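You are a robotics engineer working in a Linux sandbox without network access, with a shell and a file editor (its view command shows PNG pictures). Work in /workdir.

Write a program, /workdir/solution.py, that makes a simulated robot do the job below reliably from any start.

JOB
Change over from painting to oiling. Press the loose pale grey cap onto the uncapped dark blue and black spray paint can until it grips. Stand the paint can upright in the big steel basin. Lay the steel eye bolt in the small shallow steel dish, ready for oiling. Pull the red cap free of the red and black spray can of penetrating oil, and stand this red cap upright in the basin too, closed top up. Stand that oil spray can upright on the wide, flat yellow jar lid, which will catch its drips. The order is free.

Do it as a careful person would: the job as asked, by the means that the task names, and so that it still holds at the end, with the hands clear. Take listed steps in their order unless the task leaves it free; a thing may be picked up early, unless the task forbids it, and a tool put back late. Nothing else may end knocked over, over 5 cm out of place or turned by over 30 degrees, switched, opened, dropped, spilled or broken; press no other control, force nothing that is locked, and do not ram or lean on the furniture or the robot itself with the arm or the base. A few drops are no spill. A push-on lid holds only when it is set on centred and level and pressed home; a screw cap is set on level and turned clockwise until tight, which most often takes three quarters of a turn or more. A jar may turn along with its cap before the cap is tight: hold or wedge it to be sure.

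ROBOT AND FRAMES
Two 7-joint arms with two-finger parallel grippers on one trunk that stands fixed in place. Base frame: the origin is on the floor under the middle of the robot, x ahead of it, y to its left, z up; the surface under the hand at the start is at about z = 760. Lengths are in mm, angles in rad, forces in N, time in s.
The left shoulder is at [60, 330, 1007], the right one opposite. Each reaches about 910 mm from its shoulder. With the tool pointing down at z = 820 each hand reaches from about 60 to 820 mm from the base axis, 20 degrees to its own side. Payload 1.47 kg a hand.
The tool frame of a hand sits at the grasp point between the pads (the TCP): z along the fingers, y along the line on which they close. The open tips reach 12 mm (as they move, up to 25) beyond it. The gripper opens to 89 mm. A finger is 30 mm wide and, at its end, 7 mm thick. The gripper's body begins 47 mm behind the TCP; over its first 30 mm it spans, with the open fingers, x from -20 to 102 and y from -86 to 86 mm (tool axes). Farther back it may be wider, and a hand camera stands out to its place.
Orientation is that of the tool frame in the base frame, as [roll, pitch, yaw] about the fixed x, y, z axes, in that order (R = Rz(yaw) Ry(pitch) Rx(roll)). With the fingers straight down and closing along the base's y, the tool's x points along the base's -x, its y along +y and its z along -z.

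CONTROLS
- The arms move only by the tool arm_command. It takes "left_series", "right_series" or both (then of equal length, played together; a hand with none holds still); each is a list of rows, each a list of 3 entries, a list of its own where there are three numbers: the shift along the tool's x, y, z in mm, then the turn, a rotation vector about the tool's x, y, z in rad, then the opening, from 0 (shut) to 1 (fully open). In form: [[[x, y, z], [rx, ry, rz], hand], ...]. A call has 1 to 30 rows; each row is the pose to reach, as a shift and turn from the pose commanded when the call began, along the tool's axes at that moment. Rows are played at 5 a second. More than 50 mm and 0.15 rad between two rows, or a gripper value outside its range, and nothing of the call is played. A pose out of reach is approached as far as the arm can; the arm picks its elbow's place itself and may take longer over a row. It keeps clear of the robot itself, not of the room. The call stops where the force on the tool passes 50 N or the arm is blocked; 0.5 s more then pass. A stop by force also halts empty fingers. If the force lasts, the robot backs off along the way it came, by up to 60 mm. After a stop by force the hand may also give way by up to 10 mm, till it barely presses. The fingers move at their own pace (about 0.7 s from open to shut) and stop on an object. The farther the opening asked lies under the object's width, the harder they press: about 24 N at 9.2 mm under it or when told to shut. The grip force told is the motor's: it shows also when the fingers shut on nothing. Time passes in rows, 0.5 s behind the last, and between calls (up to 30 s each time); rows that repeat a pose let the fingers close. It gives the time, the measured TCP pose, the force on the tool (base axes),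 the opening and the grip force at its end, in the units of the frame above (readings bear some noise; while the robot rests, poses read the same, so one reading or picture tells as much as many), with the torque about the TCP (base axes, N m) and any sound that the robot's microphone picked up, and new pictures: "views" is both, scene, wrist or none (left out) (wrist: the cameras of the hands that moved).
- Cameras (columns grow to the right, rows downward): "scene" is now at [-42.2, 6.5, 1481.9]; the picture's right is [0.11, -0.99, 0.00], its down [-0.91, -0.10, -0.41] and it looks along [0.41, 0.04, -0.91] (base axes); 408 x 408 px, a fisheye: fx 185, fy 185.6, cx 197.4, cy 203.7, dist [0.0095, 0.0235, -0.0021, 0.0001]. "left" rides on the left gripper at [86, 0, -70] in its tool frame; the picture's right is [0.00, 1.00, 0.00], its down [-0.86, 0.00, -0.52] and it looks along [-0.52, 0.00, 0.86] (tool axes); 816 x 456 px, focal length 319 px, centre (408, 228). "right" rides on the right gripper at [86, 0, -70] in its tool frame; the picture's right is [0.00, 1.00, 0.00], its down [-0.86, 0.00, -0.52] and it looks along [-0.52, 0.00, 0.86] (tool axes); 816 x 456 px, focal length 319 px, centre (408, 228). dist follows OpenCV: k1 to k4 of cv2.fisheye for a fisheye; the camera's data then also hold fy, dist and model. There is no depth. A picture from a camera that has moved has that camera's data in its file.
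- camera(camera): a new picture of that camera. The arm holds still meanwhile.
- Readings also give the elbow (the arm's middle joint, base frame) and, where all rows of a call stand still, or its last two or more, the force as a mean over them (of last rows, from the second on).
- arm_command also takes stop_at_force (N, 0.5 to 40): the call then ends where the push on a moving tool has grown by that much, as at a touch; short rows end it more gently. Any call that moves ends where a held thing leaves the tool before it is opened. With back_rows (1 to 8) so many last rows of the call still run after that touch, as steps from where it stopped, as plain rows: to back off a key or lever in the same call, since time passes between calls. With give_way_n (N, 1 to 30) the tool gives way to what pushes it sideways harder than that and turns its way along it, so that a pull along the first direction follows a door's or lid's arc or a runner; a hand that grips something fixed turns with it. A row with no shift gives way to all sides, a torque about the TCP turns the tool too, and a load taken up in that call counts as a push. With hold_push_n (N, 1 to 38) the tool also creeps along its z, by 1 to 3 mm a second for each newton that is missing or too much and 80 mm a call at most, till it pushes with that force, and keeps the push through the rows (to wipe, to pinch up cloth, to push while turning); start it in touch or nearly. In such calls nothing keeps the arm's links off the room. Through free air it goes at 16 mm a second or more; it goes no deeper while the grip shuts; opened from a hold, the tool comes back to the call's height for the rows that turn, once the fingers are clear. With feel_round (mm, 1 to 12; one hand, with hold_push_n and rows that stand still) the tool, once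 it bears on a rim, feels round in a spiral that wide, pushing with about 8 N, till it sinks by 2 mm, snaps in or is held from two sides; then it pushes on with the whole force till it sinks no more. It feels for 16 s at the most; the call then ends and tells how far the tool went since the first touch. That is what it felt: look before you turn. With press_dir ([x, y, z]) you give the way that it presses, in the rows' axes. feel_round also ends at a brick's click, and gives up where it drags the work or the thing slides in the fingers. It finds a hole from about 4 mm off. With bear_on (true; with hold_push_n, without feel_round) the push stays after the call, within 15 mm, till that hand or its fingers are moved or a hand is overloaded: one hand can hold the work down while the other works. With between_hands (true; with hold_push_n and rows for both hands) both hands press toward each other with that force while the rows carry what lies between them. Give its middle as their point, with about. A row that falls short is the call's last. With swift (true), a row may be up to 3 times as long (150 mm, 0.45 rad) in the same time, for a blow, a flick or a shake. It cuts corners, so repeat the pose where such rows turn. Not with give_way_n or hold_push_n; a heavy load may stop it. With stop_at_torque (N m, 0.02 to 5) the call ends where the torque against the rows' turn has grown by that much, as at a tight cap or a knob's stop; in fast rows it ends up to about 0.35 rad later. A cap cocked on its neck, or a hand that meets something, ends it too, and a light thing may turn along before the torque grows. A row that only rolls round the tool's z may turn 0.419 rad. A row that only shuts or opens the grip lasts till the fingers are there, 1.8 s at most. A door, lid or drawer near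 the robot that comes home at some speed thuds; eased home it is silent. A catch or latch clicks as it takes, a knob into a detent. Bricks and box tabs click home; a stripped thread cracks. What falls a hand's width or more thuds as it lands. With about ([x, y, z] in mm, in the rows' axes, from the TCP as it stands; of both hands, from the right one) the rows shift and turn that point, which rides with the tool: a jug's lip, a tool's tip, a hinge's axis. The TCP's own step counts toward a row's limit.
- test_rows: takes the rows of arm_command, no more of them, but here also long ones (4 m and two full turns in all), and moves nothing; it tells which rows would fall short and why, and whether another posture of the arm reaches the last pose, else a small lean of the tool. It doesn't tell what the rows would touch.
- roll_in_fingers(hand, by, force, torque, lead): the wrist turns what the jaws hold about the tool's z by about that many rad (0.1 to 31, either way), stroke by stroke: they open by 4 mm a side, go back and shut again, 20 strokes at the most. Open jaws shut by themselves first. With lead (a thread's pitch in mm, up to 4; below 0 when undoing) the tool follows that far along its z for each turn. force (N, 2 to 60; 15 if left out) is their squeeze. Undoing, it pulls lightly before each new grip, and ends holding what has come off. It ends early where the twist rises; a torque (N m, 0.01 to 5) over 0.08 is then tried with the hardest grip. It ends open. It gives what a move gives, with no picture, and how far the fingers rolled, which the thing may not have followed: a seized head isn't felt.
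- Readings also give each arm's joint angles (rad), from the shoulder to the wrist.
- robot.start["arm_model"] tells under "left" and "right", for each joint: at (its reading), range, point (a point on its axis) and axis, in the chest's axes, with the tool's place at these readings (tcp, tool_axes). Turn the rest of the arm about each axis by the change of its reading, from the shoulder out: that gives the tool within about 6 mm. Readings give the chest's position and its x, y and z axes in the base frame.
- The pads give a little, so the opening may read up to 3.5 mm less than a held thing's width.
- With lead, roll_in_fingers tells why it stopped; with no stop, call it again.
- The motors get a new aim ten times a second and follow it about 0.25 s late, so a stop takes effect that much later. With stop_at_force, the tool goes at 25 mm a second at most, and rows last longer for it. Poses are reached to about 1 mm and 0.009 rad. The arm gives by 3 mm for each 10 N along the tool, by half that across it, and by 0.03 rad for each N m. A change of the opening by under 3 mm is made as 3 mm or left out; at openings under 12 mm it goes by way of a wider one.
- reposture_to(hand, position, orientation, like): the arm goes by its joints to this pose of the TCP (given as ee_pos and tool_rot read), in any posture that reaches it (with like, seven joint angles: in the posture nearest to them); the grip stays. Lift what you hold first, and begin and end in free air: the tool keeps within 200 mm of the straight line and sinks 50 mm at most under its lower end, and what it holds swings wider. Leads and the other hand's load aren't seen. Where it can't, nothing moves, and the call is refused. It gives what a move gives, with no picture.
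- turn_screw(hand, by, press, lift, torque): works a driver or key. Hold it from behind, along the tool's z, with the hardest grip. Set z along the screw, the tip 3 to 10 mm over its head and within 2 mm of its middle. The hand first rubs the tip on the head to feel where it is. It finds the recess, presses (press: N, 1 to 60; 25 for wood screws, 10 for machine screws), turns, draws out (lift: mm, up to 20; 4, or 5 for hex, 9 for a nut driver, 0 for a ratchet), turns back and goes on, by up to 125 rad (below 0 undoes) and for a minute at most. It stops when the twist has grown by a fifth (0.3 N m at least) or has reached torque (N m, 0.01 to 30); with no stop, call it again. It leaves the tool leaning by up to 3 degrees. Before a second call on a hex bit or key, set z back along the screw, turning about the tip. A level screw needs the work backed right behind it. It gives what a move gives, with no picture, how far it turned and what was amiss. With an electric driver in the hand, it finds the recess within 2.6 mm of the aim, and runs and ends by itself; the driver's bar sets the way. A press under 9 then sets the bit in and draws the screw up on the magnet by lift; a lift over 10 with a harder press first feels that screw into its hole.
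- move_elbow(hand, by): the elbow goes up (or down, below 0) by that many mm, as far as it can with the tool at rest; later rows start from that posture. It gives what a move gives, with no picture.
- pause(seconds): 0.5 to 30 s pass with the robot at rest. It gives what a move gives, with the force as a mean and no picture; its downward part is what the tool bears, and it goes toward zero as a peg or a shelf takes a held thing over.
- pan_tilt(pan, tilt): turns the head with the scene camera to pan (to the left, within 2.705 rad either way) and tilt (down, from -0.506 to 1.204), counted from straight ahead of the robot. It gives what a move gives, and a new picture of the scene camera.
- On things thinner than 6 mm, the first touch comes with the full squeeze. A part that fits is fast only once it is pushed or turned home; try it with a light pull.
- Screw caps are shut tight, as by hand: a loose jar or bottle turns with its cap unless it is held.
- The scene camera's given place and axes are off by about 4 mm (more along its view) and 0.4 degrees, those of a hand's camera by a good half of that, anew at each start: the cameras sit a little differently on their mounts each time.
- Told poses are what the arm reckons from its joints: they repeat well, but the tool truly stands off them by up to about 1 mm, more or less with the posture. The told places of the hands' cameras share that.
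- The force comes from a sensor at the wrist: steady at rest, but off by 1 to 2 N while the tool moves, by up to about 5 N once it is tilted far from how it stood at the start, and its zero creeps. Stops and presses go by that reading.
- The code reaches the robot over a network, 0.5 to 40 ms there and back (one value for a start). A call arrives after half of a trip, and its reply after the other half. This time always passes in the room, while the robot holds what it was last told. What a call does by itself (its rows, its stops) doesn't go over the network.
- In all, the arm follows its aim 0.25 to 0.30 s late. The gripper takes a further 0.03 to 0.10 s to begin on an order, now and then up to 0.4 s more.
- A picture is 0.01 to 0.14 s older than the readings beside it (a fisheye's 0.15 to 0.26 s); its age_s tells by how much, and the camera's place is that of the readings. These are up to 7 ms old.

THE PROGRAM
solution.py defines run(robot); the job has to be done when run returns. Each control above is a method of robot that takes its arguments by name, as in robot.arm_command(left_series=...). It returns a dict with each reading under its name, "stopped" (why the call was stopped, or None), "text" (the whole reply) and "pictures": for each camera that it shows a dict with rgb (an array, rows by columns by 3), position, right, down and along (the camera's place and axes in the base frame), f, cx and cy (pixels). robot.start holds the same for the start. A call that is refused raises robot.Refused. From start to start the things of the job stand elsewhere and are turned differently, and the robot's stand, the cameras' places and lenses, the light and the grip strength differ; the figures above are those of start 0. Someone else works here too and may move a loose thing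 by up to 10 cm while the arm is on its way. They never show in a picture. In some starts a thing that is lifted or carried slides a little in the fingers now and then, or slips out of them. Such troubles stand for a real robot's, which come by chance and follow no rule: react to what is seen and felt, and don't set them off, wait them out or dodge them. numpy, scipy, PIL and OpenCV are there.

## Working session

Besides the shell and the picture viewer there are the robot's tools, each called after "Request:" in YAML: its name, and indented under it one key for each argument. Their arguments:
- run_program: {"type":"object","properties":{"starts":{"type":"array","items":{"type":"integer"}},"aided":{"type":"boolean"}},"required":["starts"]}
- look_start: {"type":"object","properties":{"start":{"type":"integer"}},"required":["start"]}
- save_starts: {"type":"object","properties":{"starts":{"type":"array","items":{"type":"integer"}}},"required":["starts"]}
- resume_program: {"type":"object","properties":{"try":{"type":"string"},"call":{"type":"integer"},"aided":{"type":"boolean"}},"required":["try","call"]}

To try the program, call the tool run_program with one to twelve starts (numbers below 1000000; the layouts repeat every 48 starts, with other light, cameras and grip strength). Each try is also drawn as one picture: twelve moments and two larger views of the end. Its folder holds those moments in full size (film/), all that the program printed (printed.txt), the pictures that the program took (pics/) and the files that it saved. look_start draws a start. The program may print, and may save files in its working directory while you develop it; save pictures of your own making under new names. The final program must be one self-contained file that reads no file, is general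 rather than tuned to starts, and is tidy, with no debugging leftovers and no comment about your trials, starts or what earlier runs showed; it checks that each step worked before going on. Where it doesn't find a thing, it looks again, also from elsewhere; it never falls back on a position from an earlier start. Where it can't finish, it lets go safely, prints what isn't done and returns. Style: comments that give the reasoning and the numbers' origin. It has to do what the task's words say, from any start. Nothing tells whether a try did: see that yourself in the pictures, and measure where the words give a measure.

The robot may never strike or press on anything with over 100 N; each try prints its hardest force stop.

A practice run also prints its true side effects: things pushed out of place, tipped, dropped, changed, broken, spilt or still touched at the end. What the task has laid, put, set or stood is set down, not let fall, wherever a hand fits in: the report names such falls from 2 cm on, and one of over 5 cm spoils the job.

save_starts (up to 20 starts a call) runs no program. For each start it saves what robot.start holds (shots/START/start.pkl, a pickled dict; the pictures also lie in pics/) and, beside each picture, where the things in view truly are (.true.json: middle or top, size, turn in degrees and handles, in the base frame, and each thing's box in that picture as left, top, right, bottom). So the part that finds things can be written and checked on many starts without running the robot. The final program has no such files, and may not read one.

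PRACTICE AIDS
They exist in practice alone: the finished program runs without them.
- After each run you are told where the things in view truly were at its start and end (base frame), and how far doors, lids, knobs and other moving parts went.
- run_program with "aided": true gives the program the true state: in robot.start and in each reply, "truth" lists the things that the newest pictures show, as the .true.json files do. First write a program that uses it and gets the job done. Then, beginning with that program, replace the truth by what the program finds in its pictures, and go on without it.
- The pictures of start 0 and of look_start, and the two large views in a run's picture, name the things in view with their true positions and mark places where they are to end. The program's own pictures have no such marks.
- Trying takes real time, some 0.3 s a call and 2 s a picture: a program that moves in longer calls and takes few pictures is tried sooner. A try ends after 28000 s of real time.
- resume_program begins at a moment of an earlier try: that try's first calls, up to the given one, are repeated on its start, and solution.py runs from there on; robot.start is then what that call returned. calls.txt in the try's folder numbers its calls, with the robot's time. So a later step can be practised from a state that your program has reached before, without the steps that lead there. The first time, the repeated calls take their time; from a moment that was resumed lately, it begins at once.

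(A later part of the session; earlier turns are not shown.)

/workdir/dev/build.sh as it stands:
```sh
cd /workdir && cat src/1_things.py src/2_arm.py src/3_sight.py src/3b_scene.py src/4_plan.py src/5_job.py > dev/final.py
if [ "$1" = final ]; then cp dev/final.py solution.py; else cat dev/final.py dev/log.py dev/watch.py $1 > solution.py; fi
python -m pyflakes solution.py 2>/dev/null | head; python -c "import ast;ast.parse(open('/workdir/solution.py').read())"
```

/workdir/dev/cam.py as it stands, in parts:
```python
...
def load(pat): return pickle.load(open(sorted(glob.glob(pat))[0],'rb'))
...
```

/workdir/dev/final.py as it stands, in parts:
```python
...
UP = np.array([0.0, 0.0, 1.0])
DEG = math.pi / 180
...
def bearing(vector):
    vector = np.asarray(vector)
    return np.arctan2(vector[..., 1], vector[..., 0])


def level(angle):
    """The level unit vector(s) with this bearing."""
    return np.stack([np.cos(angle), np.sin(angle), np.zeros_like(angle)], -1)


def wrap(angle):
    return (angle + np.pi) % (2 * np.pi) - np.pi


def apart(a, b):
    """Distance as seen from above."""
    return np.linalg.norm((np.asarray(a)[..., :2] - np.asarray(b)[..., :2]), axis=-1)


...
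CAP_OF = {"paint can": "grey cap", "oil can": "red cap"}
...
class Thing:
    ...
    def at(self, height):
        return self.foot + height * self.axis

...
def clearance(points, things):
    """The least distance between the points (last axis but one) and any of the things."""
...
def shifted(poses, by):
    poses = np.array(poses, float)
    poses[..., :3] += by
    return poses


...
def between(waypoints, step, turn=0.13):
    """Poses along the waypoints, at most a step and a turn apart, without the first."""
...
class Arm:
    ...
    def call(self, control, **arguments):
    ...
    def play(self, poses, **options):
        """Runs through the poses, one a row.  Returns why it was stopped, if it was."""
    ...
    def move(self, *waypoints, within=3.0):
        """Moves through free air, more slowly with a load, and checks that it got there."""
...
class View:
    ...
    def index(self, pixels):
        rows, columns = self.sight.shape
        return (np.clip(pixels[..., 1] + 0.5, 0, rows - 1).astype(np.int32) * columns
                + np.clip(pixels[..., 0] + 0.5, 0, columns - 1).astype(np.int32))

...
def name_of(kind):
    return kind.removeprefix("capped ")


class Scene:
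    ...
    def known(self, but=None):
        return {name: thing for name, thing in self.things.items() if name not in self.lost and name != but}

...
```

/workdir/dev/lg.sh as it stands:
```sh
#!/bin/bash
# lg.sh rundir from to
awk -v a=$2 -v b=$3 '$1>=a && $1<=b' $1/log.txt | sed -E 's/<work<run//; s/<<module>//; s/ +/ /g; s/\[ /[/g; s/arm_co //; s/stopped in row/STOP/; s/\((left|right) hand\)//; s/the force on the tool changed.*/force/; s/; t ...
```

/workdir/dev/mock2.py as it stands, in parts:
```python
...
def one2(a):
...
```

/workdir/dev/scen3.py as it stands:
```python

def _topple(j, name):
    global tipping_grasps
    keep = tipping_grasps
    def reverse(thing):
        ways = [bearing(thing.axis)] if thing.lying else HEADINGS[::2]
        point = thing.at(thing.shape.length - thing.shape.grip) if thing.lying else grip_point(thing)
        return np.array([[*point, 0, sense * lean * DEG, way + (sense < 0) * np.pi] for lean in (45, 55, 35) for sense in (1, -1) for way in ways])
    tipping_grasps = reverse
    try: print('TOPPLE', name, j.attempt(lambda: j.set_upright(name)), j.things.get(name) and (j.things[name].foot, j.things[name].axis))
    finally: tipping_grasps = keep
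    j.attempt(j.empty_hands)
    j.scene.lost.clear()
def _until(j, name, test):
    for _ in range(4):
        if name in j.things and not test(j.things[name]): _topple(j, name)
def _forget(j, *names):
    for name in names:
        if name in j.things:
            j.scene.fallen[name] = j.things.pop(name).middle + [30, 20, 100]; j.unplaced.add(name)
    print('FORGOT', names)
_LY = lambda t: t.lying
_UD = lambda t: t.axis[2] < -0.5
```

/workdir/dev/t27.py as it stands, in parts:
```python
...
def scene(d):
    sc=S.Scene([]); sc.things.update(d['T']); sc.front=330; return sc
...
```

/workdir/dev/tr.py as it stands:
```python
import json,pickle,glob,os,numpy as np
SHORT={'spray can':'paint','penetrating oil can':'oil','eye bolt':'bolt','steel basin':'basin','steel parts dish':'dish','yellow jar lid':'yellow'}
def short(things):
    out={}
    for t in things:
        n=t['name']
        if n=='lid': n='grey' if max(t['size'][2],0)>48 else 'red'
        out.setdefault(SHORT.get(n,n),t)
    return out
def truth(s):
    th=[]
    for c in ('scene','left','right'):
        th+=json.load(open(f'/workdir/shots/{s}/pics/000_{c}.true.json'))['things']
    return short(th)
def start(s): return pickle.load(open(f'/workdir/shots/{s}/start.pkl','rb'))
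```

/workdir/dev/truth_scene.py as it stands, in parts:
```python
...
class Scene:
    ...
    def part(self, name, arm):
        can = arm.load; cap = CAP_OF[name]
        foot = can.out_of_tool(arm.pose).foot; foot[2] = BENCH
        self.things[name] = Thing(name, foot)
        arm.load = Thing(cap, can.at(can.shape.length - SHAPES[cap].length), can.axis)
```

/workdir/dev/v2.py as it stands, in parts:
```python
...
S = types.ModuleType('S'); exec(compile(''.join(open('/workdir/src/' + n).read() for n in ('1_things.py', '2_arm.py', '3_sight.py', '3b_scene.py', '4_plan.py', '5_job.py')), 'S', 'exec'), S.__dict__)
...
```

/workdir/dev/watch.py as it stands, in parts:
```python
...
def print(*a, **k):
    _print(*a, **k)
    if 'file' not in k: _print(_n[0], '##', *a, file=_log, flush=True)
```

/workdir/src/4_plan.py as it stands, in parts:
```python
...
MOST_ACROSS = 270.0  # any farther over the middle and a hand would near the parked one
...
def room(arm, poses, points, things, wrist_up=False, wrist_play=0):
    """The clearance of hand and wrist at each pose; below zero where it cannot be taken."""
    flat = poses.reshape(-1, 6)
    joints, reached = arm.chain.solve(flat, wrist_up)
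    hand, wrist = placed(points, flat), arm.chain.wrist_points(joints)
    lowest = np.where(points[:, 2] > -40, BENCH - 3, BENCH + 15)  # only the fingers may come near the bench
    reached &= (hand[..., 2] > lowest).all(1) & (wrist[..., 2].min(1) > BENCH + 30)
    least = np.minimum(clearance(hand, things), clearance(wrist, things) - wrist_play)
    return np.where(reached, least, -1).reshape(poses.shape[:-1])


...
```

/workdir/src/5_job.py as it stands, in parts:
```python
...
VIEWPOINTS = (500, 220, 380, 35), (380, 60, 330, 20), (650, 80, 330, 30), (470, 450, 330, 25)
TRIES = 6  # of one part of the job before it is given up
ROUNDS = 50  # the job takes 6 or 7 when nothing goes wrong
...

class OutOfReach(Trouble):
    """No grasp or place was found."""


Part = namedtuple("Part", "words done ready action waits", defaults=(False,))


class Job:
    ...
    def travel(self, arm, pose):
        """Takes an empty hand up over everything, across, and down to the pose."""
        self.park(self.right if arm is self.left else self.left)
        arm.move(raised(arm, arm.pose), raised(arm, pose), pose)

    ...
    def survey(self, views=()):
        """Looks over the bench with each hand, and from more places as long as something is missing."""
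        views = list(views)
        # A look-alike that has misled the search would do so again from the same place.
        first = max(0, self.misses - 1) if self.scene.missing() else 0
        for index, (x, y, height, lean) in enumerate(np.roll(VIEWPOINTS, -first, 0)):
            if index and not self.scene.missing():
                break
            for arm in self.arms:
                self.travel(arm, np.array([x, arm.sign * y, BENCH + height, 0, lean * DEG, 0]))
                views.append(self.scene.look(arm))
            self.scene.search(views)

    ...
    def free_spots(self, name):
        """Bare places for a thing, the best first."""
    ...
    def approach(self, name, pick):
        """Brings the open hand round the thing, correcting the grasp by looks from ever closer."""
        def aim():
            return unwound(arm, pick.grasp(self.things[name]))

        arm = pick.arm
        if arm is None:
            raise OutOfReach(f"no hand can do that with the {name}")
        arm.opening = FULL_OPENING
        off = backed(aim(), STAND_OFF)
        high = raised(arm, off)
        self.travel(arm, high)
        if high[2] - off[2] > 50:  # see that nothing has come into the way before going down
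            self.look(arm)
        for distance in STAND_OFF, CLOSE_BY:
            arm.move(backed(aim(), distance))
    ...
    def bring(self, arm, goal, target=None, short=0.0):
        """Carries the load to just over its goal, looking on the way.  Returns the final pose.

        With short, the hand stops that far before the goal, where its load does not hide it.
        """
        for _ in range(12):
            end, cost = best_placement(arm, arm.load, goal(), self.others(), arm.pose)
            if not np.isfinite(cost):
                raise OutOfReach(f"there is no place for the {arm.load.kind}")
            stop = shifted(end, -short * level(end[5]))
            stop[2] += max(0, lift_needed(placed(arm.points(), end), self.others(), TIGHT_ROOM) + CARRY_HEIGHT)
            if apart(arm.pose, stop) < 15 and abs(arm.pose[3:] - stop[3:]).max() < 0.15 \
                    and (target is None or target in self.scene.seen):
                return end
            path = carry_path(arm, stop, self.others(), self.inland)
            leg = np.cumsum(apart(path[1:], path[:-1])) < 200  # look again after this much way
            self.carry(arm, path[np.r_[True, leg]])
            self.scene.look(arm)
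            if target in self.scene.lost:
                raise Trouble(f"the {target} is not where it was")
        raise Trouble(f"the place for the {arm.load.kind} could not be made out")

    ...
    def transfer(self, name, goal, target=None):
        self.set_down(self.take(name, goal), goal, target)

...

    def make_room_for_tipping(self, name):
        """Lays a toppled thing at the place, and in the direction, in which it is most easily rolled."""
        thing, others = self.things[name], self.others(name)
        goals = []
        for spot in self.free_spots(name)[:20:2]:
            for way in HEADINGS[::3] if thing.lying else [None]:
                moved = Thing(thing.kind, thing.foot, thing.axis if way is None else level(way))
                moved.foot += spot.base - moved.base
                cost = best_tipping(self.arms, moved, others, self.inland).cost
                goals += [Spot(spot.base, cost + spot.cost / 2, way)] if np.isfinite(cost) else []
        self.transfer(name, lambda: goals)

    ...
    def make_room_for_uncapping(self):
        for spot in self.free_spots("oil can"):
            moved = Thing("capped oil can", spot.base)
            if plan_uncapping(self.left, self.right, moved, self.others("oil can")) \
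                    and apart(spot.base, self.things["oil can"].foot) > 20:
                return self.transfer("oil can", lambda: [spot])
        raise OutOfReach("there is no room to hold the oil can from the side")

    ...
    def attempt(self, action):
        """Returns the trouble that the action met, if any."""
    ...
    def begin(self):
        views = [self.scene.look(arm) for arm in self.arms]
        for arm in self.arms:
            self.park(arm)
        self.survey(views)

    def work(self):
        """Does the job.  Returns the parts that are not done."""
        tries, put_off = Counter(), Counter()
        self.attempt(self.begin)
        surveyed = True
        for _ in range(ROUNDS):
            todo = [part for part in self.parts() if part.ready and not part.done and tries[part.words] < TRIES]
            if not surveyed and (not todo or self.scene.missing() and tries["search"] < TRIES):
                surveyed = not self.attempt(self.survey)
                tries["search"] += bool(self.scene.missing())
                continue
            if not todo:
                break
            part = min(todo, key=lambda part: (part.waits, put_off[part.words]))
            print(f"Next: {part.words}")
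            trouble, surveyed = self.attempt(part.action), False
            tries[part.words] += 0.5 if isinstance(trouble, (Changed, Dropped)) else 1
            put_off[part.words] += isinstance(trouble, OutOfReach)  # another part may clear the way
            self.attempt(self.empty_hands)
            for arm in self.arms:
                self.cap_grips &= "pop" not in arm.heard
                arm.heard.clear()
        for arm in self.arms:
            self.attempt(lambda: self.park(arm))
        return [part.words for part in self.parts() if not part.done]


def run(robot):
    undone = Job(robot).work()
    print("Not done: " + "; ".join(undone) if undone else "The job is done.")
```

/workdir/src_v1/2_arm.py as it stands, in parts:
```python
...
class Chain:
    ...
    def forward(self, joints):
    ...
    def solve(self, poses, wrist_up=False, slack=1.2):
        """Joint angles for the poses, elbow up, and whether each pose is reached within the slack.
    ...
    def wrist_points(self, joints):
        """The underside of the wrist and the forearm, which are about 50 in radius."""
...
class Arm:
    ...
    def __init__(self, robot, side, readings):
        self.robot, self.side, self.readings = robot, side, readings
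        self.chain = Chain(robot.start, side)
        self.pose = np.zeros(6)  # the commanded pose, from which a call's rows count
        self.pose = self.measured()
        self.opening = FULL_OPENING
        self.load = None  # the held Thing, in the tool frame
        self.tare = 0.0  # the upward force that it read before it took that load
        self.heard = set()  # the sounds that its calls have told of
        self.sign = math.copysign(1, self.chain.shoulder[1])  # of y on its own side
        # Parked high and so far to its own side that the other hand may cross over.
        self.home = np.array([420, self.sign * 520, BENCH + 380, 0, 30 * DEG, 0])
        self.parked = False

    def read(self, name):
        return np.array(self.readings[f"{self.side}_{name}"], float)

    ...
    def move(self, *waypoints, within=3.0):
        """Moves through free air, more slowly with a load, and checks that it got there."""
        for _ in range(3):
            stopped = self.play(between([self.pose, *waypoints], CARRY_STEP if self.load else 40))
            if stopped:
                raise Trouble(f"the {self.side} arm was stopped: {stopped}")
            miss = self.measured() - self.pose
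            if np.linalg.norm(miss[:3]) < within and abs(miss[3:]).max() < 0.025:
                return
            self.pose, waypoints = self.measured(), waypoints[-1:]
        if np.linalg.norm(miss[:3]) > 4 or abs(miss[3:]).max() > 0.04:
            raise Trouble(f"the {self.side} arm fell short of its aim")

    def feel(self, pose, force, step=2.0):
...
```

```bash
cd /workdir; grep -l "prep" dev/*.py; cat $(grep -l "prep" dev/*.py | grep -v mock.py | tail -1) | cut -c1-220; head -12 dev/v2.py | cut -c1-200
```

```text
dev/mock.py
dev/mock2.py
from mock import *
def prep(kind):
    def f(j,rng):
        name,how=kind
        if name=='red cap': j.scene.put(S.Thing('oil can',j.things['oil can'].foot))
        k=name
        if how=='capped': k='capped paint can'
        for _ in range(500):
            t=S.Thing(k,[0,0,0],-S.UP if how=='over' else S.level(rng.uniform(0,6.3)))
            if how=='basin':
                t=S.Thing(k,[0,0,0],-S.UP if rng.random()<.4 else S.level(rng.uniform(0,6.3))); t.foot+=j.things['basin'].at(5)+rng.uniform(0,40)*S.level(rng.uniform(0,6.3))-t.base; break
            t.foot+=np.array([rng.uniform(350,800),rng.uniform(-250,350),760])-t.base
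            o=j.others(S.name_of(k))
            if j.inland(t.middle)>-10 and S.clearance(t.points(),o)>3 and all(S.apart(t.middle,x.middle)>x.shape.radius+20 for x in o): break
        j.scene.put(t); j.cap_grips=True; print('  SHOVE',t.kind,t.middle,t.axis)
    return f
K=[('red cap','side'),('red cap','over'),('red cap','basin'),('grey cap','side'),('paint can','capped'),('paint can','bare')]
def one2(a):
    s,k,seed=a
    try:
        out=io.StringIO()
        with contextlib.redirect_stdout(out): u,t,n,j=run(s,seed,0,False,prep(K[k]))
        t=out.getvalue()+t
    except Exception as e:
        import traceback; return a,['CRASH '+repr(e)[:80]+' '+'<'.join(f.name for f in traceback.extract_tb(e.__traceback__)[::-1][:4])],'',[]
    return a,u,t,n
if __name__=='__main__':
    from multiprocessing import Pool
    from collections import Counter
    C=Counter(); N=Counter(); ups=Counter(); ex={}; bad=0
    with Pool(2) as P:
        for a,u,t,n in P.imap(one2,[(s,k,int(sys.argv[1])) for k in range(len(K)) for s in range(k%3,48,3)]):
            for l in set(t.splitlines()):
                if l.startswith('  ') and 'SHOVE' not in l: C[l]+=1; ex[l]=a
            for x in n: N[x]+=1; ex[x]=a
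            ups[K[a[1]],t.count('up again')]+=1
            if u:
                bad+=1
                if bad<12: print(a,u[:1],t.splitlines()[:1])
    print('bad',bad); print(sorted(ups.items()))
    for k,v in (C+N).most_common(): print(v,k,ex[k])
import sys, glob, pickle, time, types, numpy as np, cv2
np.set_printoptions(precision=2, suppress=True, linewidth=170)
S = types.ModuleType('S'); exec(compile(''.join(open('/workdir/src/' + n).read() for n in ('1_things.py', '2_arm.py', '3_sight.py', '3b_scene.py', '4_plan.py', '5_job.py')), 'S', 'exec'), S.__dict__)
def frame(f):
    d = pickle.load(open(f, 'rb')); P = dict(d['cam']); P['rgb'] = cv2.imread(f[:-4] + '.png')[..., ::-1].copy()
    side = d['side']; d['pic'] = P; d['pose'] = d['poses'][side]; d['gap'] = d['gaps'][side]
    d['T'] = {n: S.Thing(*t) for n, t in d['things'].items()}
    l = d['loads'][side]; d['load'] = l and S.Thing(*l).out_of_tool(d['pose'])
    v = S.View(P, S.hand_blinds(d['pose'], d['gap'])); v.place = v.place + d['mount'] @ v.axes; v.hide([]); d['view'] = v
    return d
def true_thing(d, kind):
    n = S.name_of(kind); t = d['truth'][n]; c = np.array(t['centre'], float)
```

```bash
cd /workdir/dev; time timeout 570 python mock2.py 1 2>&1 | cut -c1-260 | tail -32
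```

```text
real	9m30.015s
user	0m0.421s
sys	0m0.063s
```

```bash
cd /workdir/dev; pkill -f mock2.py; cat > t30.py <<'EOF'
from mock2 import *
import time
t0=time.time(); r=one2((0,0,1)); print(time.time()-t0, r[1], r[3]); print(r[2])
import cProfile,pstats
cProfile.run('r=one2((4,1,1))','/tmp/p'); print(r[1],r[2]); pstats.Stats('/tmp/p').sort_stats('cumtime').print_stats(14)
EOF
OMP_NUM_THREADS=1 timeout 400 python t30.py 2>&1 | cut -c1-160 | grep -v '^$' | head -60
```

```text
13.150001525878906 [] ['unreach:l:move<approach<grip']
  SHOVE red cap [610.89 -61.19 793.  ] [0.69 0.72 0.  ]
Next: stand the red cap up again
Next: stand the red cap up again
Next: stand the red cap in the basin
Next: stand the oil can on the yellow lid
Next: set the grey cap on the paint can
Next: stand the paint can in the basin
Next: lay the eye bolt in the dish
[]   SHOVE red cap [790.92  10.37 783.  ] [-0. -0. -1.]
Next: stand the red cap up again
  no hand can do that with the red cap
Next: stand the oil can on the yellow lid
Next: set the grey cap on the paint can
Next: lay the eye bolt in the dish
Next: stand the red cap up again
Next: stand the red cap up again
Next: stand the red cap up again
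Next: stand the red cap in the basin
Next: stand the paint can in the basin
Fri Dec 25 03:26:00 2026    /tmp/p
         6725486 function calls (6725479 primitive calls) in 23.019 seconds
   Ordered by: cumulative time
   List reduced from 395 to 14 due to restriction <14>
   ncalls  tottime  percall  cumtime  percall filename:lineno(function)
        1    0.000    0.000   23.019   23.019 {built-in method builtins.exec}
        1    0.000    0.000   23.019   23.019 <string>:1(<module>)
        1    0.000    0.000   23.019   23.019 /workdir/dev/mock2.py:18(one2)
        1    0.000    0.000   23.019   23.019 /workdir/dev/mock.py:14(run)
        1    0.000    0.000   23.015   23.015 S:1656(work)
       22    0.000    0.000   23.013    1.046 S:1636(attempt)
      298    0.026    0.000   19.245    0.065 S:962(room)
      475    2.910    0.006   16.233    0.034 S:280(solve)
        4    0.000    0.000   15.036    3.759 S:1606(<lambda>)
        4    0.000    0.000   15.036    3.759 S:1424(set_upright)
        2    0.001    0.000   13.226    6.613 S:1412(make_room_for_tipping)
       24    0.027    0.001   12.701    0.529 S:1070(best_tipping)
        6    0.000    0.000    9.123    1.520 S:1404(transfer)
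        7    0.000    0.000    7.664    1.095 S:1305(take)
```

```bash
cd /workdir/dev; (OMP_NUM_THREADS=1 OPENBLAS_NUM_THREADS=1 nohup python mock2.py 1 > mock2.out 2>&1 &) ; cd /workdir; cat > dev/scenB.py <<'EOF'
def run(robot):
    j = Job(robot); j.begin()
    for _ in range(3):
        if 'grey cap' in j.things: j.attempt(j.cap_paint_can); j.attempt(j.empty_hands)
    _until(j, 'paint can', _LY)
    _forget(j, 'paint can')
    print('UNDONE', j.work())
EOF
cat dev/scen3.py dev/scenB.py > dev/x.py; sh dev/build.sh dev/x.py
```

```text
(no output)
```

Request:
run_program:
  starts: [43]
  aided: true

```text
start 43: the program ran to its end; ended at 303 s after 180 calls; force stops 0; side effects: none; picture: runs/034_start43/film.png
truly, at the start (base frame, mm): spray can middle [673.0, 14.0, 849.0], turned 153.0 degrees; steel basin middle [570.0, -280.0, 797.0], turned -90.0 degrees; eye bolt middle [520.0, 91.0, 764.0], turned 42.0 degrees; steel parts dish middle [477.0, 394.0, 781.0], turned 120.0 degrees; penetrating oil can middle [670.0, 117.0, 841.0], turned 108.0 degrees; lid middle [670.0, 117.0, 913.0], turned 108.0 degrees; yellow jar lid middle [680.0, 300.0, 768.0], turned -90.0 degrees; lid middle [500.0, -50.0, 786.0], turned -90.0 degrees
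truly, at the end (base frame, mm): spray can middle [529.0, -273.0, 853.0], turned 137.0 degrees; steel basin middle [570.0, -280.0, 797.0], turned -90.0 degrees; eye bolt middle [479.0, 395.0, 778.0], turned 15.0 degrees; steel parts dish middle [477.0, 394.0, 781.0], turned 120.0 degrees; penetrating oil can middle [681.0, 300.0, 857.0], turned 153.0 degrees; lid middle [607.0, -271.0, 787.0], turned 58.0 degrees; yellow jar lid middle [680.0, 300.0, 768.0], turned -90.0 degrees; lid middle [529.0, -273.0, 937.0], turned -107.0 degrees
truly, parts that move: top middle drawer unit drawer slides from 0 (shut) to 455 (open) mm: 0 at the start, 0 to 0 on the way, 0 at the end; second middle drawer unit drawer slides from 0 (shut) to 455 (open) mm: 0 at the start, 0 to 0 on the way, 0 at the end; blue pliers handle turns from 0 (shut) to 32 (open) degrees: 0 at the start, 0 to 0 on the way, 0 at the end; red pliers handle turns from 0 (shut) to 32 (open) degrees: -0 at the start, -0 to -0 on the way, -0 at the end; green motor shaft turns from 0 (shut) to 360 (open) degrees: -0 at the start, -0 to -0 on the way, -0 at the end; third middle drawer unit drawer slides from 0 (shut) to 455 (open) mm: 0 at the start, 0 to 0 on the way, 0 at the end; top left drawer unit drawer slides from 0 (shut) to 455 (open) mm: 0 at the start, 0 to 0 on the way, 0 at the end
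  no hand can do that with the paint can
TOPPLE paint can no hand can do that with the paint can (array([672.5,  14. , 760. ]), array([0., 0., 1.]))
  no hand can do that with the paint can
TOPPLE paint can no hand can do that with the paint can (array([672.5,  14. , 760. ]), array([0., 0., 1.]))
  no hand can do that with the paint can
TOPPLE paint can no hand can do that with the paint can (array([672.5,  14. , 760. ]), array([0., 0., 1.]))
  no hand can do that with the paint can
TOPPLE paint can no hand can do that with the paint can (array([672.5,  14. , 760. ]), array([0., 0., 1.]))
FORGOT ('paint can',)
Next: pull the red cap off the oil can
Next: stand the oil can on the yellow lid
Next: stand the paint can in the basin
Next: lay the eye bolt in the dish
  the fingers missed the eye bolt
Next: lay the eye bolt in the dish
UNDONE []
```

```bash
cd /workdir; cat > dev/scenB.py <<'EOF'
def _push(j, name, arm, way):
    t = j.things[name]; way = level(way * DEG); arm.opening = 20
    top = t.at(t.shape.length + 5)
    p = np.r_[top - 65 * way, 0, 0, wrap(bearing(way) + np.pi / 2 + np.pi / 2) if False else 0]
    j.travel(arm, p); arm.play(between([p, shifted(p, 125 * way)], 12)); arm.move(shifted(arm.pose, 40 * UP)); arm.call('pause', seconds=3)
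def run(robot):
    j = Job(robot); j.begin()
    for _ in range(3):
        if 'grey cap' in j.things: j.attempt(j.cap_paint_can); j.attempt(j.empty_hands)
    _push(j, 'paint can', j.right, 200)
    _forget(j, 'paint can')
    print('UNDONE', j.work())
EOF
cat dev/scen3.py dev/scenB.py > dev/x.py; sh dev/build.sh dev/x.py
```

```text
(no output)
```

Request:
run_program:
  starts: [43]
  aided: true

```text
start 43: the program crashed; ended at 61 s after 37 calls; force stops 0; side effects: none; picture: runs/035_start43/film.png
truly, at the start (base frame, mm): spray can middle [673.0, 14.0, 849.0], turned 153.0 degrees; steel basin middle [570.0, -280.0, 797.0], turned -90.0 degrees; eye bolt middle [520.0, 91.0, 764.0], turned 42.0 degrees; steel parts dish middle [477.0, 394.0, 781.0], turned 120.0 degrees; penetrating oil can middle [670.0, 117.0, 841.0], turned 108.0 degrees; lid middle [670.0, 117.0, 913.0], turned 108.0 degrees; yellow jar lid middle [680.0, 300.0, 768.0], turned -90.0 degrees; lid middle [500.0, -50.0, 786.0], turned -90.0 degrees
truly, at the end (base frame, mm): spray can middle [673.0, 14.0, 849.0], turned 153.0 degrees; steel basin middle [570.0, -280.0, 797.0], turned -90.0 degrees; eye bolt middle [520.0, 91.0, 764.0], turned 42.0 degrees; steel parts dish middle [477.0, 394.0, 781.0], turned 120.0 degrees; penetrating oil can middle [670.0, 117.0, 841.0], turned 108.0 degrees; lid middle [670.0, 117.0, 913.0], turned 108.0 degrees; yellow jar lid middle [680.0, 300.0, 768.0], turned -90.0 degrees; lid middle [673.0, 14.0, 933.0], turned -90.0 degrees; brown rag middle [867.0, -51.0, 774.0], its own corners [[800.0, 43.0, 761.0], [796.0, -108.0, 761.0], [914.0, -102.0, 761.0], [947.0, -35.0, 761.0]], 45% lying open; top middle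 drawer unit drawer middle [650.0, -22.0, 627.0], slid to 0.0 (shut 0.0, open 455.0); small screwdriver middle [942.0, -102.0, 765.0], turned 64.0 degrees; blue pliers middle [821.0, -278.0, 766.0], turned -159.0 degrees; yellow screwdriver middle [1011.0, -179.0, 770.0], turned 4.0 degrees; blue pliers handle middle [836.0, -290.0, 766.0], turned to 0.0 degrees (shut 0.0, open 32.0); big spanner middle [946.0, -203.0, 766.0], turned -177.0 degrees; red pliers middle [810.0, -330.0, 770.0], turned -179.0 degrees
truly, parts that move: top middle drawer unit drawer slides from 0 (shut) to 455 (open) mm: 0 at the start, 0 to 0 on the way, 0 at the end; second middle drawer unit drawer slides from 0 (shut) to 455 (open) mm: 0 at the start, 0 to 0 on the way, 0 at the end; blue pliers handle turns from 0 (shut) to 32 (open) degrees: 0 at the start, 0 to 0 on the way, 0 at the end; red pliers handle turns from 0 (shut) to 32 (open) degrees: -0 at the start, -0 to -0 on the way, -0 at the end
Traceback (most recent call last):
  File "solution.py", line 1780, in run
    _push(j, 'paint can', j.right, 200)
    ~~~~~^^^^^^^^^^^^^^^^^^^^^^^^^^^^^^
  File "solution.py", line 1775, in _push
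    j.travel(arm, p); arm.play(between([p, shifted(p, 125 * way)], 12)); arm.move(shifted(arm.pose, 40 * UP)); arm.call('pause', seconds=3)
    ~~~~~~~~^^^^^^^^
  File "solution.py", line 1202, in travel
    arm.move(raised(arm, arm.pose), raised(arm, pose), pose)
    ~~~~~~~~^^^^^^^^^^^^^^^^^^^^^^^^^^^^^^^^^^^^^^^^^^^^^^^^
  File "solution.py", line 391, in move
    raise Trouble(f"the {self.side} arm fell short of its aim")
<run_path>.Trouble: the right arm fell short of its aim
```

```bash
cd /workdir; sed -i 's/p = np.r_\[top - 65 \* way, 0, 0, .*/p = np.r_[top - 65 * way, 0, 25 * DEG, 20 * DEG]/' dev/scenB.py; cat dev/scen3.py dev/scenB.py > dev/x.py; sh dev/build.sh dev/x.py; cat dev/mock2.out | cut -c1-250
```

```text
(no output)
```

Request:
run_program:
  starts: [43]
  aided: true

```text
start 43: the program ran to its end; ended at 286 s after 179 calls; force stops 0; side effects: spray paint tipped; picture: runs/036_start43/film.png
truly, at the start (base frame, mm): spray can middle [673.0, 14.0, 849.0], turned 153.0 degrees; steel basin middle [570.0, -280.0, 797.0], turned -90.0 degrees; eye bolt middle [520.0, 91.0, 764.0], turned 42.0 degrees; steel parts dish middle [477.0, 394.0, 781.0], turned 120.0 degrees; penetrating oil can middle [670.0, 117.0, 841.0], turned 108.0 degrees; lid middle [670.0, 117.0, 913.0], turned 108.0 degrees; yellow jar lid middle [680.0, 300.0, 768.0], turned -90.0 degrees; lid middle [500.0, -50.0, 786.0], turned -90.0 degrees
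truly, at the end (base frame, mm): spray can middle [495.0, 9.0, 793.0], turned -45.0 degrees; steel basin middle [570.0, -280.0, 797.0], turned -90.0 degrees; eye bolt middle [478.0, 395.0, 778.0], turned 15.0 degrees; steel parts dish middle [477.0, 394.0, 781.0], turned 120.0 degrees; penetrating oil can middle [682.0, 301.0, 857.0], turned 123.0 degrees; lid middle [606.0, -271.0, 787.0], turned 38.0 degrees; yellow jar lid middle [680.0, 300.0, 768.0], turned -90.0 degrees
truly, parts that move: top middle drawer unit drawer slides from 0 (shut) to 455 (open) mm: 0 at the start, 0 to 0 on the way, 0 at the end; second middle drawer unit drawer slides from 0 (shut) to 455 (open) mm: 0 at the start, 0 to 0 on the way, 0 at the end; blue pliers handle turns from 0 (shut) to 32 (open) degrees: 0 at the start, 0 to 0 on the way, 0 at the end; red pliers handle turns from 0 (shut) to 32 (open) degrees: -0 at the start, -0 to -0 on the way, -0 at the end; green motor shaft turns from 0 (shut) to 360 (open) degrees: -0 at the start, -0 to -0 on the way, -0 at the end; third middle drawer unit drawer slides from 0 (shut) to 455 (open) mm: 0 at the start, 0 to 0 on the way, 0 at the end; top left drawer unit drawer slides from 0 (shut) to 455 (open) mm: 0 at the start, 0 to 0 on the way, 0 at the end
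FORGOT ('paint can',)
Next: stand the paint can up again
  no hand can do that with the paint can
Next: pull the red cap off the oil can
Next: stand the oil can on the yellow lid
Next: lay the eye bolt in the dish
Next: stand the paint can up again
Next: stand the paint can up again
  the left arm fell short of its aim
Next: stand the paint can up again
  the left arm fell short of its aim
Next: stand the paint can up again
  the left arm fell short of its aim
Next: stand the paint can up again
  the left arm fell short of its aim
UNDONE ['stand the paint can up again', 'set the grey cap on the paint can', 'press the grey cap home', 'stand the paint can in the basin']
```

```bash
cd /workdir; grep -nE "##|FIND paint" runs/036_start43/log.txt | sed -E 's/array//g; s/ +/ /g' | cut -c1-170 | tail -22; dev/lg.sh runs/036_start43 125 165 170 | grep -v " camera "; cat dev/mock2.out | cut -c1-250
```

```text
21:12 FIND paint can 750 4 ('paint can', ([672.5, 12.5, 760. ]), ([0., 0., 1.])) 0.51 cpu3.5
57:38 ## FORGOT ('paint can',)
72:48 FIND paint can 300 4 ('capped paint can', ([638.4, 30.7, 793. ]), ([-1. , -0.3, 0. ])) 0.44 cpu10.1
73:48 ## Next: stand the paint can up again
74:48 ## no hand can do that with the paint can
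75:48 ## Next: pull the red cap off the oil can
115:79 ## Next: stand the oil can on the yellow lid
144:101 ## Next: lay the eye bolt in the dish
176:125 ## Next: stand the paint can up again
208:149 ## Next: stand the paint can up again
217:156 ## the left arm fell short of its aim
218:156 ## Next: stand the paint can up again
225:161 ## the left arm fell short of its aim
226:161 ## Next: stand the paint can up again
233:166 ## the left arm fell short of its aim
234:166 ## Next: stand the paint can up again
241:171 ## the left arm fell short of its aim
252:179 ## UNDONE ['stand the paint can up again', 'set the grey cap on the paint can', 'press the grey cap home', 'stand the paint can in the basin']
125 V036 cpu0.1 dish=0.43/0.8 eye b=0.53/1.0 | ERR dish:2 eye bolt:2 
125 ## Next: stand the paint can up again
126 t221.6 l 8 move<park<travel<approach [484.3 396.8 1139.2] [-0. 30. 15.] F [-0.5 0.3 0.2] gap 88.8 0.0 - 
127 t223.9 l repost 0 reposture<park<travel<approach<grip [420.1 519.9 1139.7] [0. 30. -0.] F [-1. 0.4 -0.5] gap 88.8 0.0 - 
128 t228.3 r 14 move<travel<approach<grip [546.2 2.9 995.6] [-0. -0. 17.] F [-0.2 -0.1 0. ] gap 88.8 0.2 - 
129 V037 cpu0.2 basin=0.53/0.7 paint=0.49/1.0 red c=0.53/0.8 | ERR basin:1 paint can:3 red cap:2 
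130 t229.6 r 3 move<approach<grip<take [545.6 3.5 886.5] [-0. -0. 17.] F [-0.1 0.1 0.5] gap 88.8 0.1 - 
131 V038 cpu0.2 basin=0.49/0.3 paint=0.44/0.9 | ERR paint can:2 
132 t230.6 r 1 move<approach<grip<take [547.3 3.6 850.9] [-0. -0. 17.] F [-0.1 0.5 0.1] gap 88.8 0.0 - 
133 V039 cpu0.2 paint=0.39/0.9 | ERR paint can:1 
134 t231.5 r 1 move<approach<grip<take [548.7 3.4 843.5] [-0. -0. 17.] F [-0.2 0. 0.1] gap 88.8 0.0 - 
135 t232.3 r 1 move<approach<grip<take [548.7 3.4 844.4] [-0. -0. 17.] F [0. -0.2 -0.3] gap 88.8 0.0 - 
136 t235.1 r 11 feel<approach<grip<take [548.5 3.2 792.6] [-0. -0. 17.] F [-0.1 -0.2 0.2] gap 88.8 0.1 - 
137 V040 cpu0.2 paint=0.28/0.3 | ERR paint can:1 
138 t236.5 r 1 set_opening<grip<take<transfer [548.4 3.2 792.8] [-0. -0. 17.] F [0.5 0.6 -0.2] gap 65.6 27.2 - 
139 t237.6 r 2 move<take<transfer<make_room_for_tipping [548. 3.6 819.9] [-0. -0. 17.] F [-0.1 0.2 -4.2] gap 65.6 27.9 capped paint can 
140 t240.8 r 5 carry<bring<set_down<transfer [488.1 -0.5 820.3] [0. -0. 45.] F [0. 0.2 -4.2] gap 65.6 27.7 capped paint can 
141 V041 cpu0.1 | ERR LOAD [-0.4 0.2 0.5] tilt 89.8 
142 t241.7 r 1 move<lower<set_down<transfer [488.3 -0.5 820.4] [-0. -0. 45.] F [-0.1 -0.3 -4.3] gap 65.6 27.7 capped paint can 
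143 t242.5 r 1 move<lower<set_down<transfer [489.8 -0.2 820.6] [-0. 0. 45.] F [-0.4 -0.3 -4.3] gap 65.6 27.9 capped paint can 
144 t243.8 r 4 feel<lower<set_down<transfer [490.2 -0.2 802.6] [0. 0. 45.] F [-0.6 0.2 -4.3] gap 65.6 27.8 capped paint can 
145 t245.8 r 11 feel<lower<set_down<transfer [489.6 -0.7 792.8] [0. 0. 45.] F [-0.3 0. -2.7] gap 65.6 28.6 capped paint can STOP 7 : force
146 V042 cpu0.1 | ERR LOAD [-0.2 -0.8 -0. ] tilt 90.2 
147 t246.8 r 1 set_opening<release<let_go<set_down [490.3 -0.2 792.8] [0. 0. 45.] F [-0.2 -0.3 0. ] gap 80.0 0.0 - 
148 t248.2 r 3 move<release<let_go<set_down [490.3 -0.3 888.1] [-0. 0. 45.] F [0. 0.3 -0.1] gap 80.0 0.1 - 
149 V043 cpu0.2 paint=0.36/0.9 red c=0.62/0.4 | ERR red cap:2 paint can:1 
149 ## Next: stand the paint can up again
150 t250.8 r 8 move<park<travel<approach [490.5 -0.4 1141. ] [-0. 30. 46.] F [-0.1 -0.2 -0.1] gap 88.8 0.0 - 
151 t252.7 r repost 0 reposture<park<travel<approach<grip [418.7 -521.2 1139.3] [0. 30. -0.] F [-0.3 -0.3 -0.3] gap 88.8 0.0 - 
152 t258.2 l 17 move<travel<approach<grip [369. -114.6 1002.4] [0. 65. 44.] F [0.4 -0.7 -0.7] gap 88.8 0.1 - 
153 V044 cpu0.3 basin=0.75/0.3 dish=0.21/1.0 yello=0.70/0.8 oil c=0.51/0.6 paint=0.48/1.0 red c=0.67/1.0 eye b=0.48/0.8 | ERR basin:1 dish:0 yellow lid:1 red cap:2 oil ca
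154 t259.7 l 5 move<approach<grip<set_upright [368.6 -116.6 917.4] [1. 65. 44.] F [0.4 -0.8 -0.7] gap 88.8 0.1 - 
155 t260.4 l 3 move<approach<grip<set_upright [368.7 -116.7 916.3] [1. 65. 44.] F [0.6 -0.8 -0.6] gap 88.8 0.1 - 
156 t261.2 l 3 move<approach<grip<set_upright [368.7 -116.7 916.4] [1. 65. 44.] F [0.6 -0.9 -0.7] gap 88.8 0.1 - 
156 ## the left arm fell short of its aim
156 ## Next: stand the paint can up again
157 t262.6 l 4 move<travel<approach<grip [369. -116.5 1004.1] [-0. 65. 45.] F [0.4 -0.9 -0.3] gap 88.8 0.1 - 
158 V045 cpu0.3 basin=0.74/0.3 dish=0.22/1.0 yello=0.68/0.8 oil c=0.50/0.6 paint=0.45/1.0 red c=0.63/0.9 eye b=0.44/0.8 | ERR basin:1 dish:1 yellow lid:0 red cap:2 oil ca
159 t264.1 l 5 move<approach<grip<set_upright [369.5 -117.2 912.6] [-1. 65. 46.] F [1. -0.6 -0.8] gap 88.8 0.1 - 
160 t264.9 l 2 move<approach<grip<set_upright [369.8 -117. 912.9] [-1. 65. 46.] F [0.9 -0.9 -0.8] gap 88.8 0.1 - 
161 t265.6 l 2 move<approach<grip<set_upright [369.8 -117. 913. ] [-1. 65. 46.] F [0.9 -0.9 -0.5] gap 88.8 0.0 - 
161 ## the left arm fell short of its aim
161 ## Next: stand the paint can up again
162 t267.1 l 4 move<travel<approach<grip [369.7 -118. 1004. ] [0. 65. 46.] F [0.6 -0.8 -0.8] gap 88.8 0.1 - 
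163 V046 cpu0.3 basin=0.74/0.3 dish=0.21/1.0 yello=0.68/0.8 oil c=0.50/0.6 paint=0.46/1.0 red c=0.64/0.9 eye b=0.45/0.8 | ERR basin:1 dish:1 yellow lid:0 red cap:1 oil ca
164 t268.9 l 5 move<approach<grip<set_upright [368.6 -117.5 915.5] [0. 65. 45.] F [1. -1.1 -0.6] gap 88.8 0.1 - 
165 t269.7 l 3 move<approach<grip<set_upright [369.1 -117.7 914.5] [0. 65. 45.] F [0.5 -0.8 -0.4] gap 88.8 0.0 - 
(21, 0, 1) ['stand the red cap up again'] ['  SHOVE red cap [681.9  131.39 793.  ] [-0.76  0.64  0.  ]']
(42, 0, 1) ['stand the red cap up again'] ['  SHOVE red cap [717.29  96.47 793.  ] [-0.66 -0.75  0.  ]']
(40, 1, 1) ['stand the red cap up again'] ['  SHOVE red cap [603.19 -29.13 783.  ] [-0. -0. -1.]']
(2, 2, 1) ['stand the red cap up again'] ['  SHOVE red cap [ 607.28 -219.88  798.  ] [0.27 0.96 0.  ]']
(5, 2, 1) ['stand the red cap up again'] ['  SHOVE red cap [ 538.33 -288.    798.  ] [-0.32 -0.95  0.  ]']
(8, 2, 1) ['stand the red cap up again'] ['  SHOVE red cap [ 578.03 -316.42  798.  ] [0.14 0.99 0.  ]']
(20, 2, 1) ['stand the red cap up again'] ['  SHOVE red cap [ 620.03 -230.46  798.  ] [ 1.   -0.07  0.  ]']
(26, 2, 1) ['stand the red cap up again'] ['  SHOVE red cap [ 539.59 -227.82  798.  ] [-0.9  -0.44  0.  ]']
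(47, 2, 1) ['stand the red cap up again'] ['  SHOVE red cap [ 607.12 -288.22  798.  ] [ 0.41 -0.91  0.  ]']
(21, 3, 1) ['stand the grey cap up again'] ['  SHOVE grey cap [681.9  131.39 793.  ] [-0.76  0.64  0.  ]']
(42, 3, 1) ['stand the grey cap up again'] ['  SHOVE grey cap [717.29  96.47 793.  ] [-0.66 -0.75  0.  ]']
bad 14
[((('grey cap', 'side'), 1), 3), ((('grey cap', 'side'), 2), 10), ((('grey cap', 'side'), 3), 1), ((('grey cap', 'side'), 6), 2), ((('paint can', 'bare'), 2), 10), ((('paint can', 'bare'), 3), 4), ((('paint can', 'bare'), 6), 2), ((('paint can', 'cap
18   no hand can do that with the red cap (47, 2, 1)
14 unreach:r:move<park<begin (26, 5, 1)
11   no hand can do that with the paint can (47, 5, 1)
3   no hand can do that with the grey cap (42, 3, 1)
1   no way to carry the capped oil can (42, 3, 1)
1   no hand can do that with the eye bolt (43, 4, 1)
1   there is no room to hold the oil can from the side (26, 5, 1)
1 unreach:l:move<approach<grip (0, 0, 1)
1 unreach:l:move<park<travel (45, 0, 1)
1 touch:l:move<release<let_go:oil can (13, 1, 1)
1 touch:r:move<approach<grip:basin (12, 3, 1)
1 touch:l:move<carry<bring:capped paint can (7, 4, 1)
1 touch:l:move<take<transfer:capped paint can (7, 4, 1)
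1 unreach:l:move<travel<approach (20, 5, 1)
1 touch:l:move<carry<bring:paint can (47, 5, 1)
1 touch:l:move<take<transfer:paint can (47, 5, 1)
```

```bash
cd /workdir; python - <<'EOF'
p='src/2_arm.py'; s=open(p).read()
s=s.replace("""        self.heard = set()  # the sounds that its calls have told of
""","""        self.heard = set()  # the sounds that its calls have told of
        self.unreached = []  # poses that it fell short of, whatever the model says
""")
s=s.replace("""        if np.linalg.norm(miss[:3]) > 4 or abs(miss[3:]).max() > 0.04:
            raise""","""        if np.linalg.norm(miss[:3]) > 4 or abs(miss[3:]).max() > 0.04:
            self.unreached.append(waypoints[-1])
            raise""")
open(p,'w').write(s)
p='src/4_plan.py'; s=open(p).read()
s=s.replace("""    least = np.minimum(clearance(hand, things), clearance(wrist, things) - wrist_play)
""","""    reached &= (-arm.sign * wrist[..., 1]).max(1) < MOST_ACROSS + 50
    for pose in arm.unreached:
        reached &= (apart(flat, pose) > 60) | (abs(wrap(flat[:, 3:] - pose[3:])).max(1) > 12 * DEG)
    least = np.minimum(clearance(hand, things), clearance(wrist, things) - wrist_play)
""")
open(p,'w').write(s)
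EOF
cd dev; cat > t31.py <<'EOF'
from mock import *
class R:
    start=start(43)
j=S.Job(R); a=j.left
for p in [[369,-117,1002,0,65,44],[369,-117,913,0,65,44],[369,-117,834,0,65,44],[490,0,793,0,65,45],[520,-250,850,0,20,-30],[520,-250,850,0,20,0],[520,-250,850,0,20,30]]:
    p=np.array(p,float); p[3:]*=S.DEG
    q,ok=a.chain.solve(p); w=a.chain.wrist_points(q); print(ok,q,w[0].min(0),w[0].max(0), a.chain.forward(q)[2][0][[3,4,6]].round().tolist())
print(a.chain.low,a.chain.high)
EOF
python t31.py; grep -n "^15[3-6] " ../runs/036_start43/calls.txt | cut -c1-400; sed -n 154,157p ../runs/036_start43/calls.txt | cut -c1-300
```

```text
[ True] [[ 1.41  0.62 -0.08  1.37 -0.89  1.81  2.19]] [ 122.97 -250.08 1055.68] [ 260.13  -95.64 1163.28] [[98.0, 120.0, 1215.0], [178.0, -215.0, 1146.0], [271.0, -211.0, 1065.0]]
[ True] [[ 1.42  0.73 -0.11  1.44 -0.85  1.69  2.31]] [ 128.21 -251.99  970.09] [ 263.3  -102.25 1095.67] [[100.0, 100.0, 1191.0], [185.0, -217.0, 1064.0], [271.0, -211.0, 976.0]]
[ True] [[ 1.44  0.86 -0.14  1.44 -0.81  1.58  2.4 ]] [ 132.02 -253.63  893.25] [ 265.55 -109.14 1031.36] [[102.0, 77.0, 1158.0], [189.0, -218.0, 989.0], [271.0, -211.0, 897.0]]
[ True] [[ 1.26  0.79 -0.27  1.75 -0.96  1.24  2.45]] [ 237.81 -141.22  853.15] [ 389.68  -18.33 1007.12] [[148.0, 103.0, 1178.0], [315.0, -106.0, 950.0], [394.0, -96.0, 856.0]]
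[ True] [[ 0.97  0.85 -0.06  1.24 -0.14  0.73  0.5 ]] [ 324.28 -219.69  974.84] [ 478.42  -42.58 1084.68] [[206.0, 122.0, 1162.0], [411.0, -145.0, 1059.0], [475.0, -224.0, 991.0]]
[ True] [[ 1.03  0.96 -0.1   1.01 -0.25  0.99  1.1 ]] [ 317.84 -251.35  980.33] [ 471.12  -76.07 1085.22] [[204.0, 101.0, 1131.0], [403.0, -182.0, 1070.0], [469.0, -250.0, 991.0]]
[False] [[ 1.07  1.19 -0.2   0.8  -0.16  1.39  1.54]] [ 323.55 -249.57  898.1 ] [ 472.26  -96.22 1017.94] [[210.0, 80.0, 1067.0], [409.0, -202.0, 1001.0], [465.0, -226.0, 895.0]]
[-2.93 -1.9  -2.93  0.8  -2.93 -1.54 -2.93] [2.93 1.94 2.93 3.04 2.93 2.99 2.93]
153:153 258.2 s camera
154:154 259.7 s arm_command
155:155 260.4 s arm_command
156:156 261.2 s arm_command
154 259.7 s arm_command
155 260.4 s arm_command
156 261.2 s arm_command
157 262.6 s arm_command
```

```bash
cd /workdir; python - <<'EOF'
p='src/4_plan.py'; s=open(p).read()
s=s.replace("""    reached &= (-arm.sign * wrist[..., 1]).max(1) < MOST_ACROSS + 50
""","""    reached &= apart(wrist, arm.chain.shoulder * [1, -1, 1]).min(1) > 170  # the robot keeps off its other arm
""")
open(p,'w').write(s)

p='src/5_job.py'; s=open(p).read()
s=s.replace('''class OutOfReach(Trouble):
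    """No grasp or place was found."""
''','''class OutOfReach(Trouble):
    """No grasp or place was found for a thing."""

    def __init__(self, name):
        super().__init__(f"no hand can do that with the {name}")
        self.name = name
''')
s=s.replace('''raise OutOfReach(f"no hand can do that with the {name}")''','''raise OutOfReach(name)''')
s=s.replace('''raise OutOfReach(f"there is no place for the {arm.load.kind}")''','''raise OutOfReach(name_of(arm.load.kind))''')
s=s.replace('''raise OutOfReach("there is no room to hold the oil can from the side")''','''raise OutOfReach("oil can")''')
s=s.replace('''    def make_room_for_tipping(self, name):''','''    def clear_way_to(self, name):
        """Moves the nearest standing can away from a thing that no hand can get at."""
        place = self.things[name].middle
        cans = [(apart(can.foot, place), other) for other, can in self.scene.known(but=name).items()
                if other in CAP_OF and not can.toppled]
        if cans and min(cans)[0] < ELBOW_ROOM:
            can = min(cans)[1]
            spots = [spot for spot in self.free_spots(can) if apart(spot.base, place) > ELBOW_ROOM]
            self.transfer(can, lambda: spots[:8])

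    def make_room_for_tipping(self, name):''')
s=s.replace('''TRIES = 6 ''','''ELBOW_ROOM = 200.0  # a can farther than this from a thing is not in the way of a hand that takes it
TRIES = 6 ''')
old=s[s.index("            put_off[part.words] += isinstance"):s.index("            for arm in self.arms:\n                self.cap_grips &= \"pop\"")]
new='''            self.attempt(self.empty_hands)
            if isinstance(trouble, OutOfReach):
                put_off[part.words] += 1  # another part may clear the way
                if put_off[part.words] > 1 and trouble.name in self.things:
                    put_off[part.words] = -1  # it comes next, before the can is put back
                    self.attempt(lambda: self.clear_way_to(trouble.name))
                    self.attempt(self.empty_hands)
'''
s=s.replace(old,new)
open(p,'w').write(s)
EOF
sed -n '/def work/,$p' src/5_job.py
```

```text
    def work(self):
        """Does the job.  Returns the parts that are not done."""
        tries, put_off = Counter(), Counter()
        self.attempt(self.begin)
        surveyed = True
        for _ in range(ROUNDS):
            todo = [part for part in self.parts() if part.ready and not part.done and tries[part.words] < TRIES]
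            if not surveyed and (not todo or self.scene.missing() and tries["search"] < TRIES):
                surveyed = not self.attempt(self.survey)
                tries["search"] += bool(self.scene.missing())
                continue
            if not todo:
                break
            part = min(todo, key=lambda part: (part.waits, put_off[part.words]))
            print(f"Next: {part.words}")
            trouble, surveyed = self.attempt(part.action), False
            tries[part.words] += 0.5 if isinstance(trouble, (Changed, Dropped)) else 1
            self.attempt(self.empty_hands)
            if isinstance(trouble, OutOfReach):
                put_off[part.words] += 1  # another part may clear the way
                if put_off[part.words] > 1 and trouble.name in self.things:
                    put_off[part.words] = -1  # it comes next, before the can is put back
                    self.attempt(lambda: self.clear_way_to(trouble.name))
                    self.attempt(self.empty_hands)
            for arm in self.arms:
                self.cap_grips &= "pop" not in arm.heard
                arm.heard.clear()
        for arm in self.arms:
            self.attempt(lambda: self.park(arm))
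        return [part.words for part in self.parts() if not part.done]


def run(robot):
    undone = Job(robot).work()
    print("Not done: " + "; ".join(undone) if undone else "The job is done.")
```

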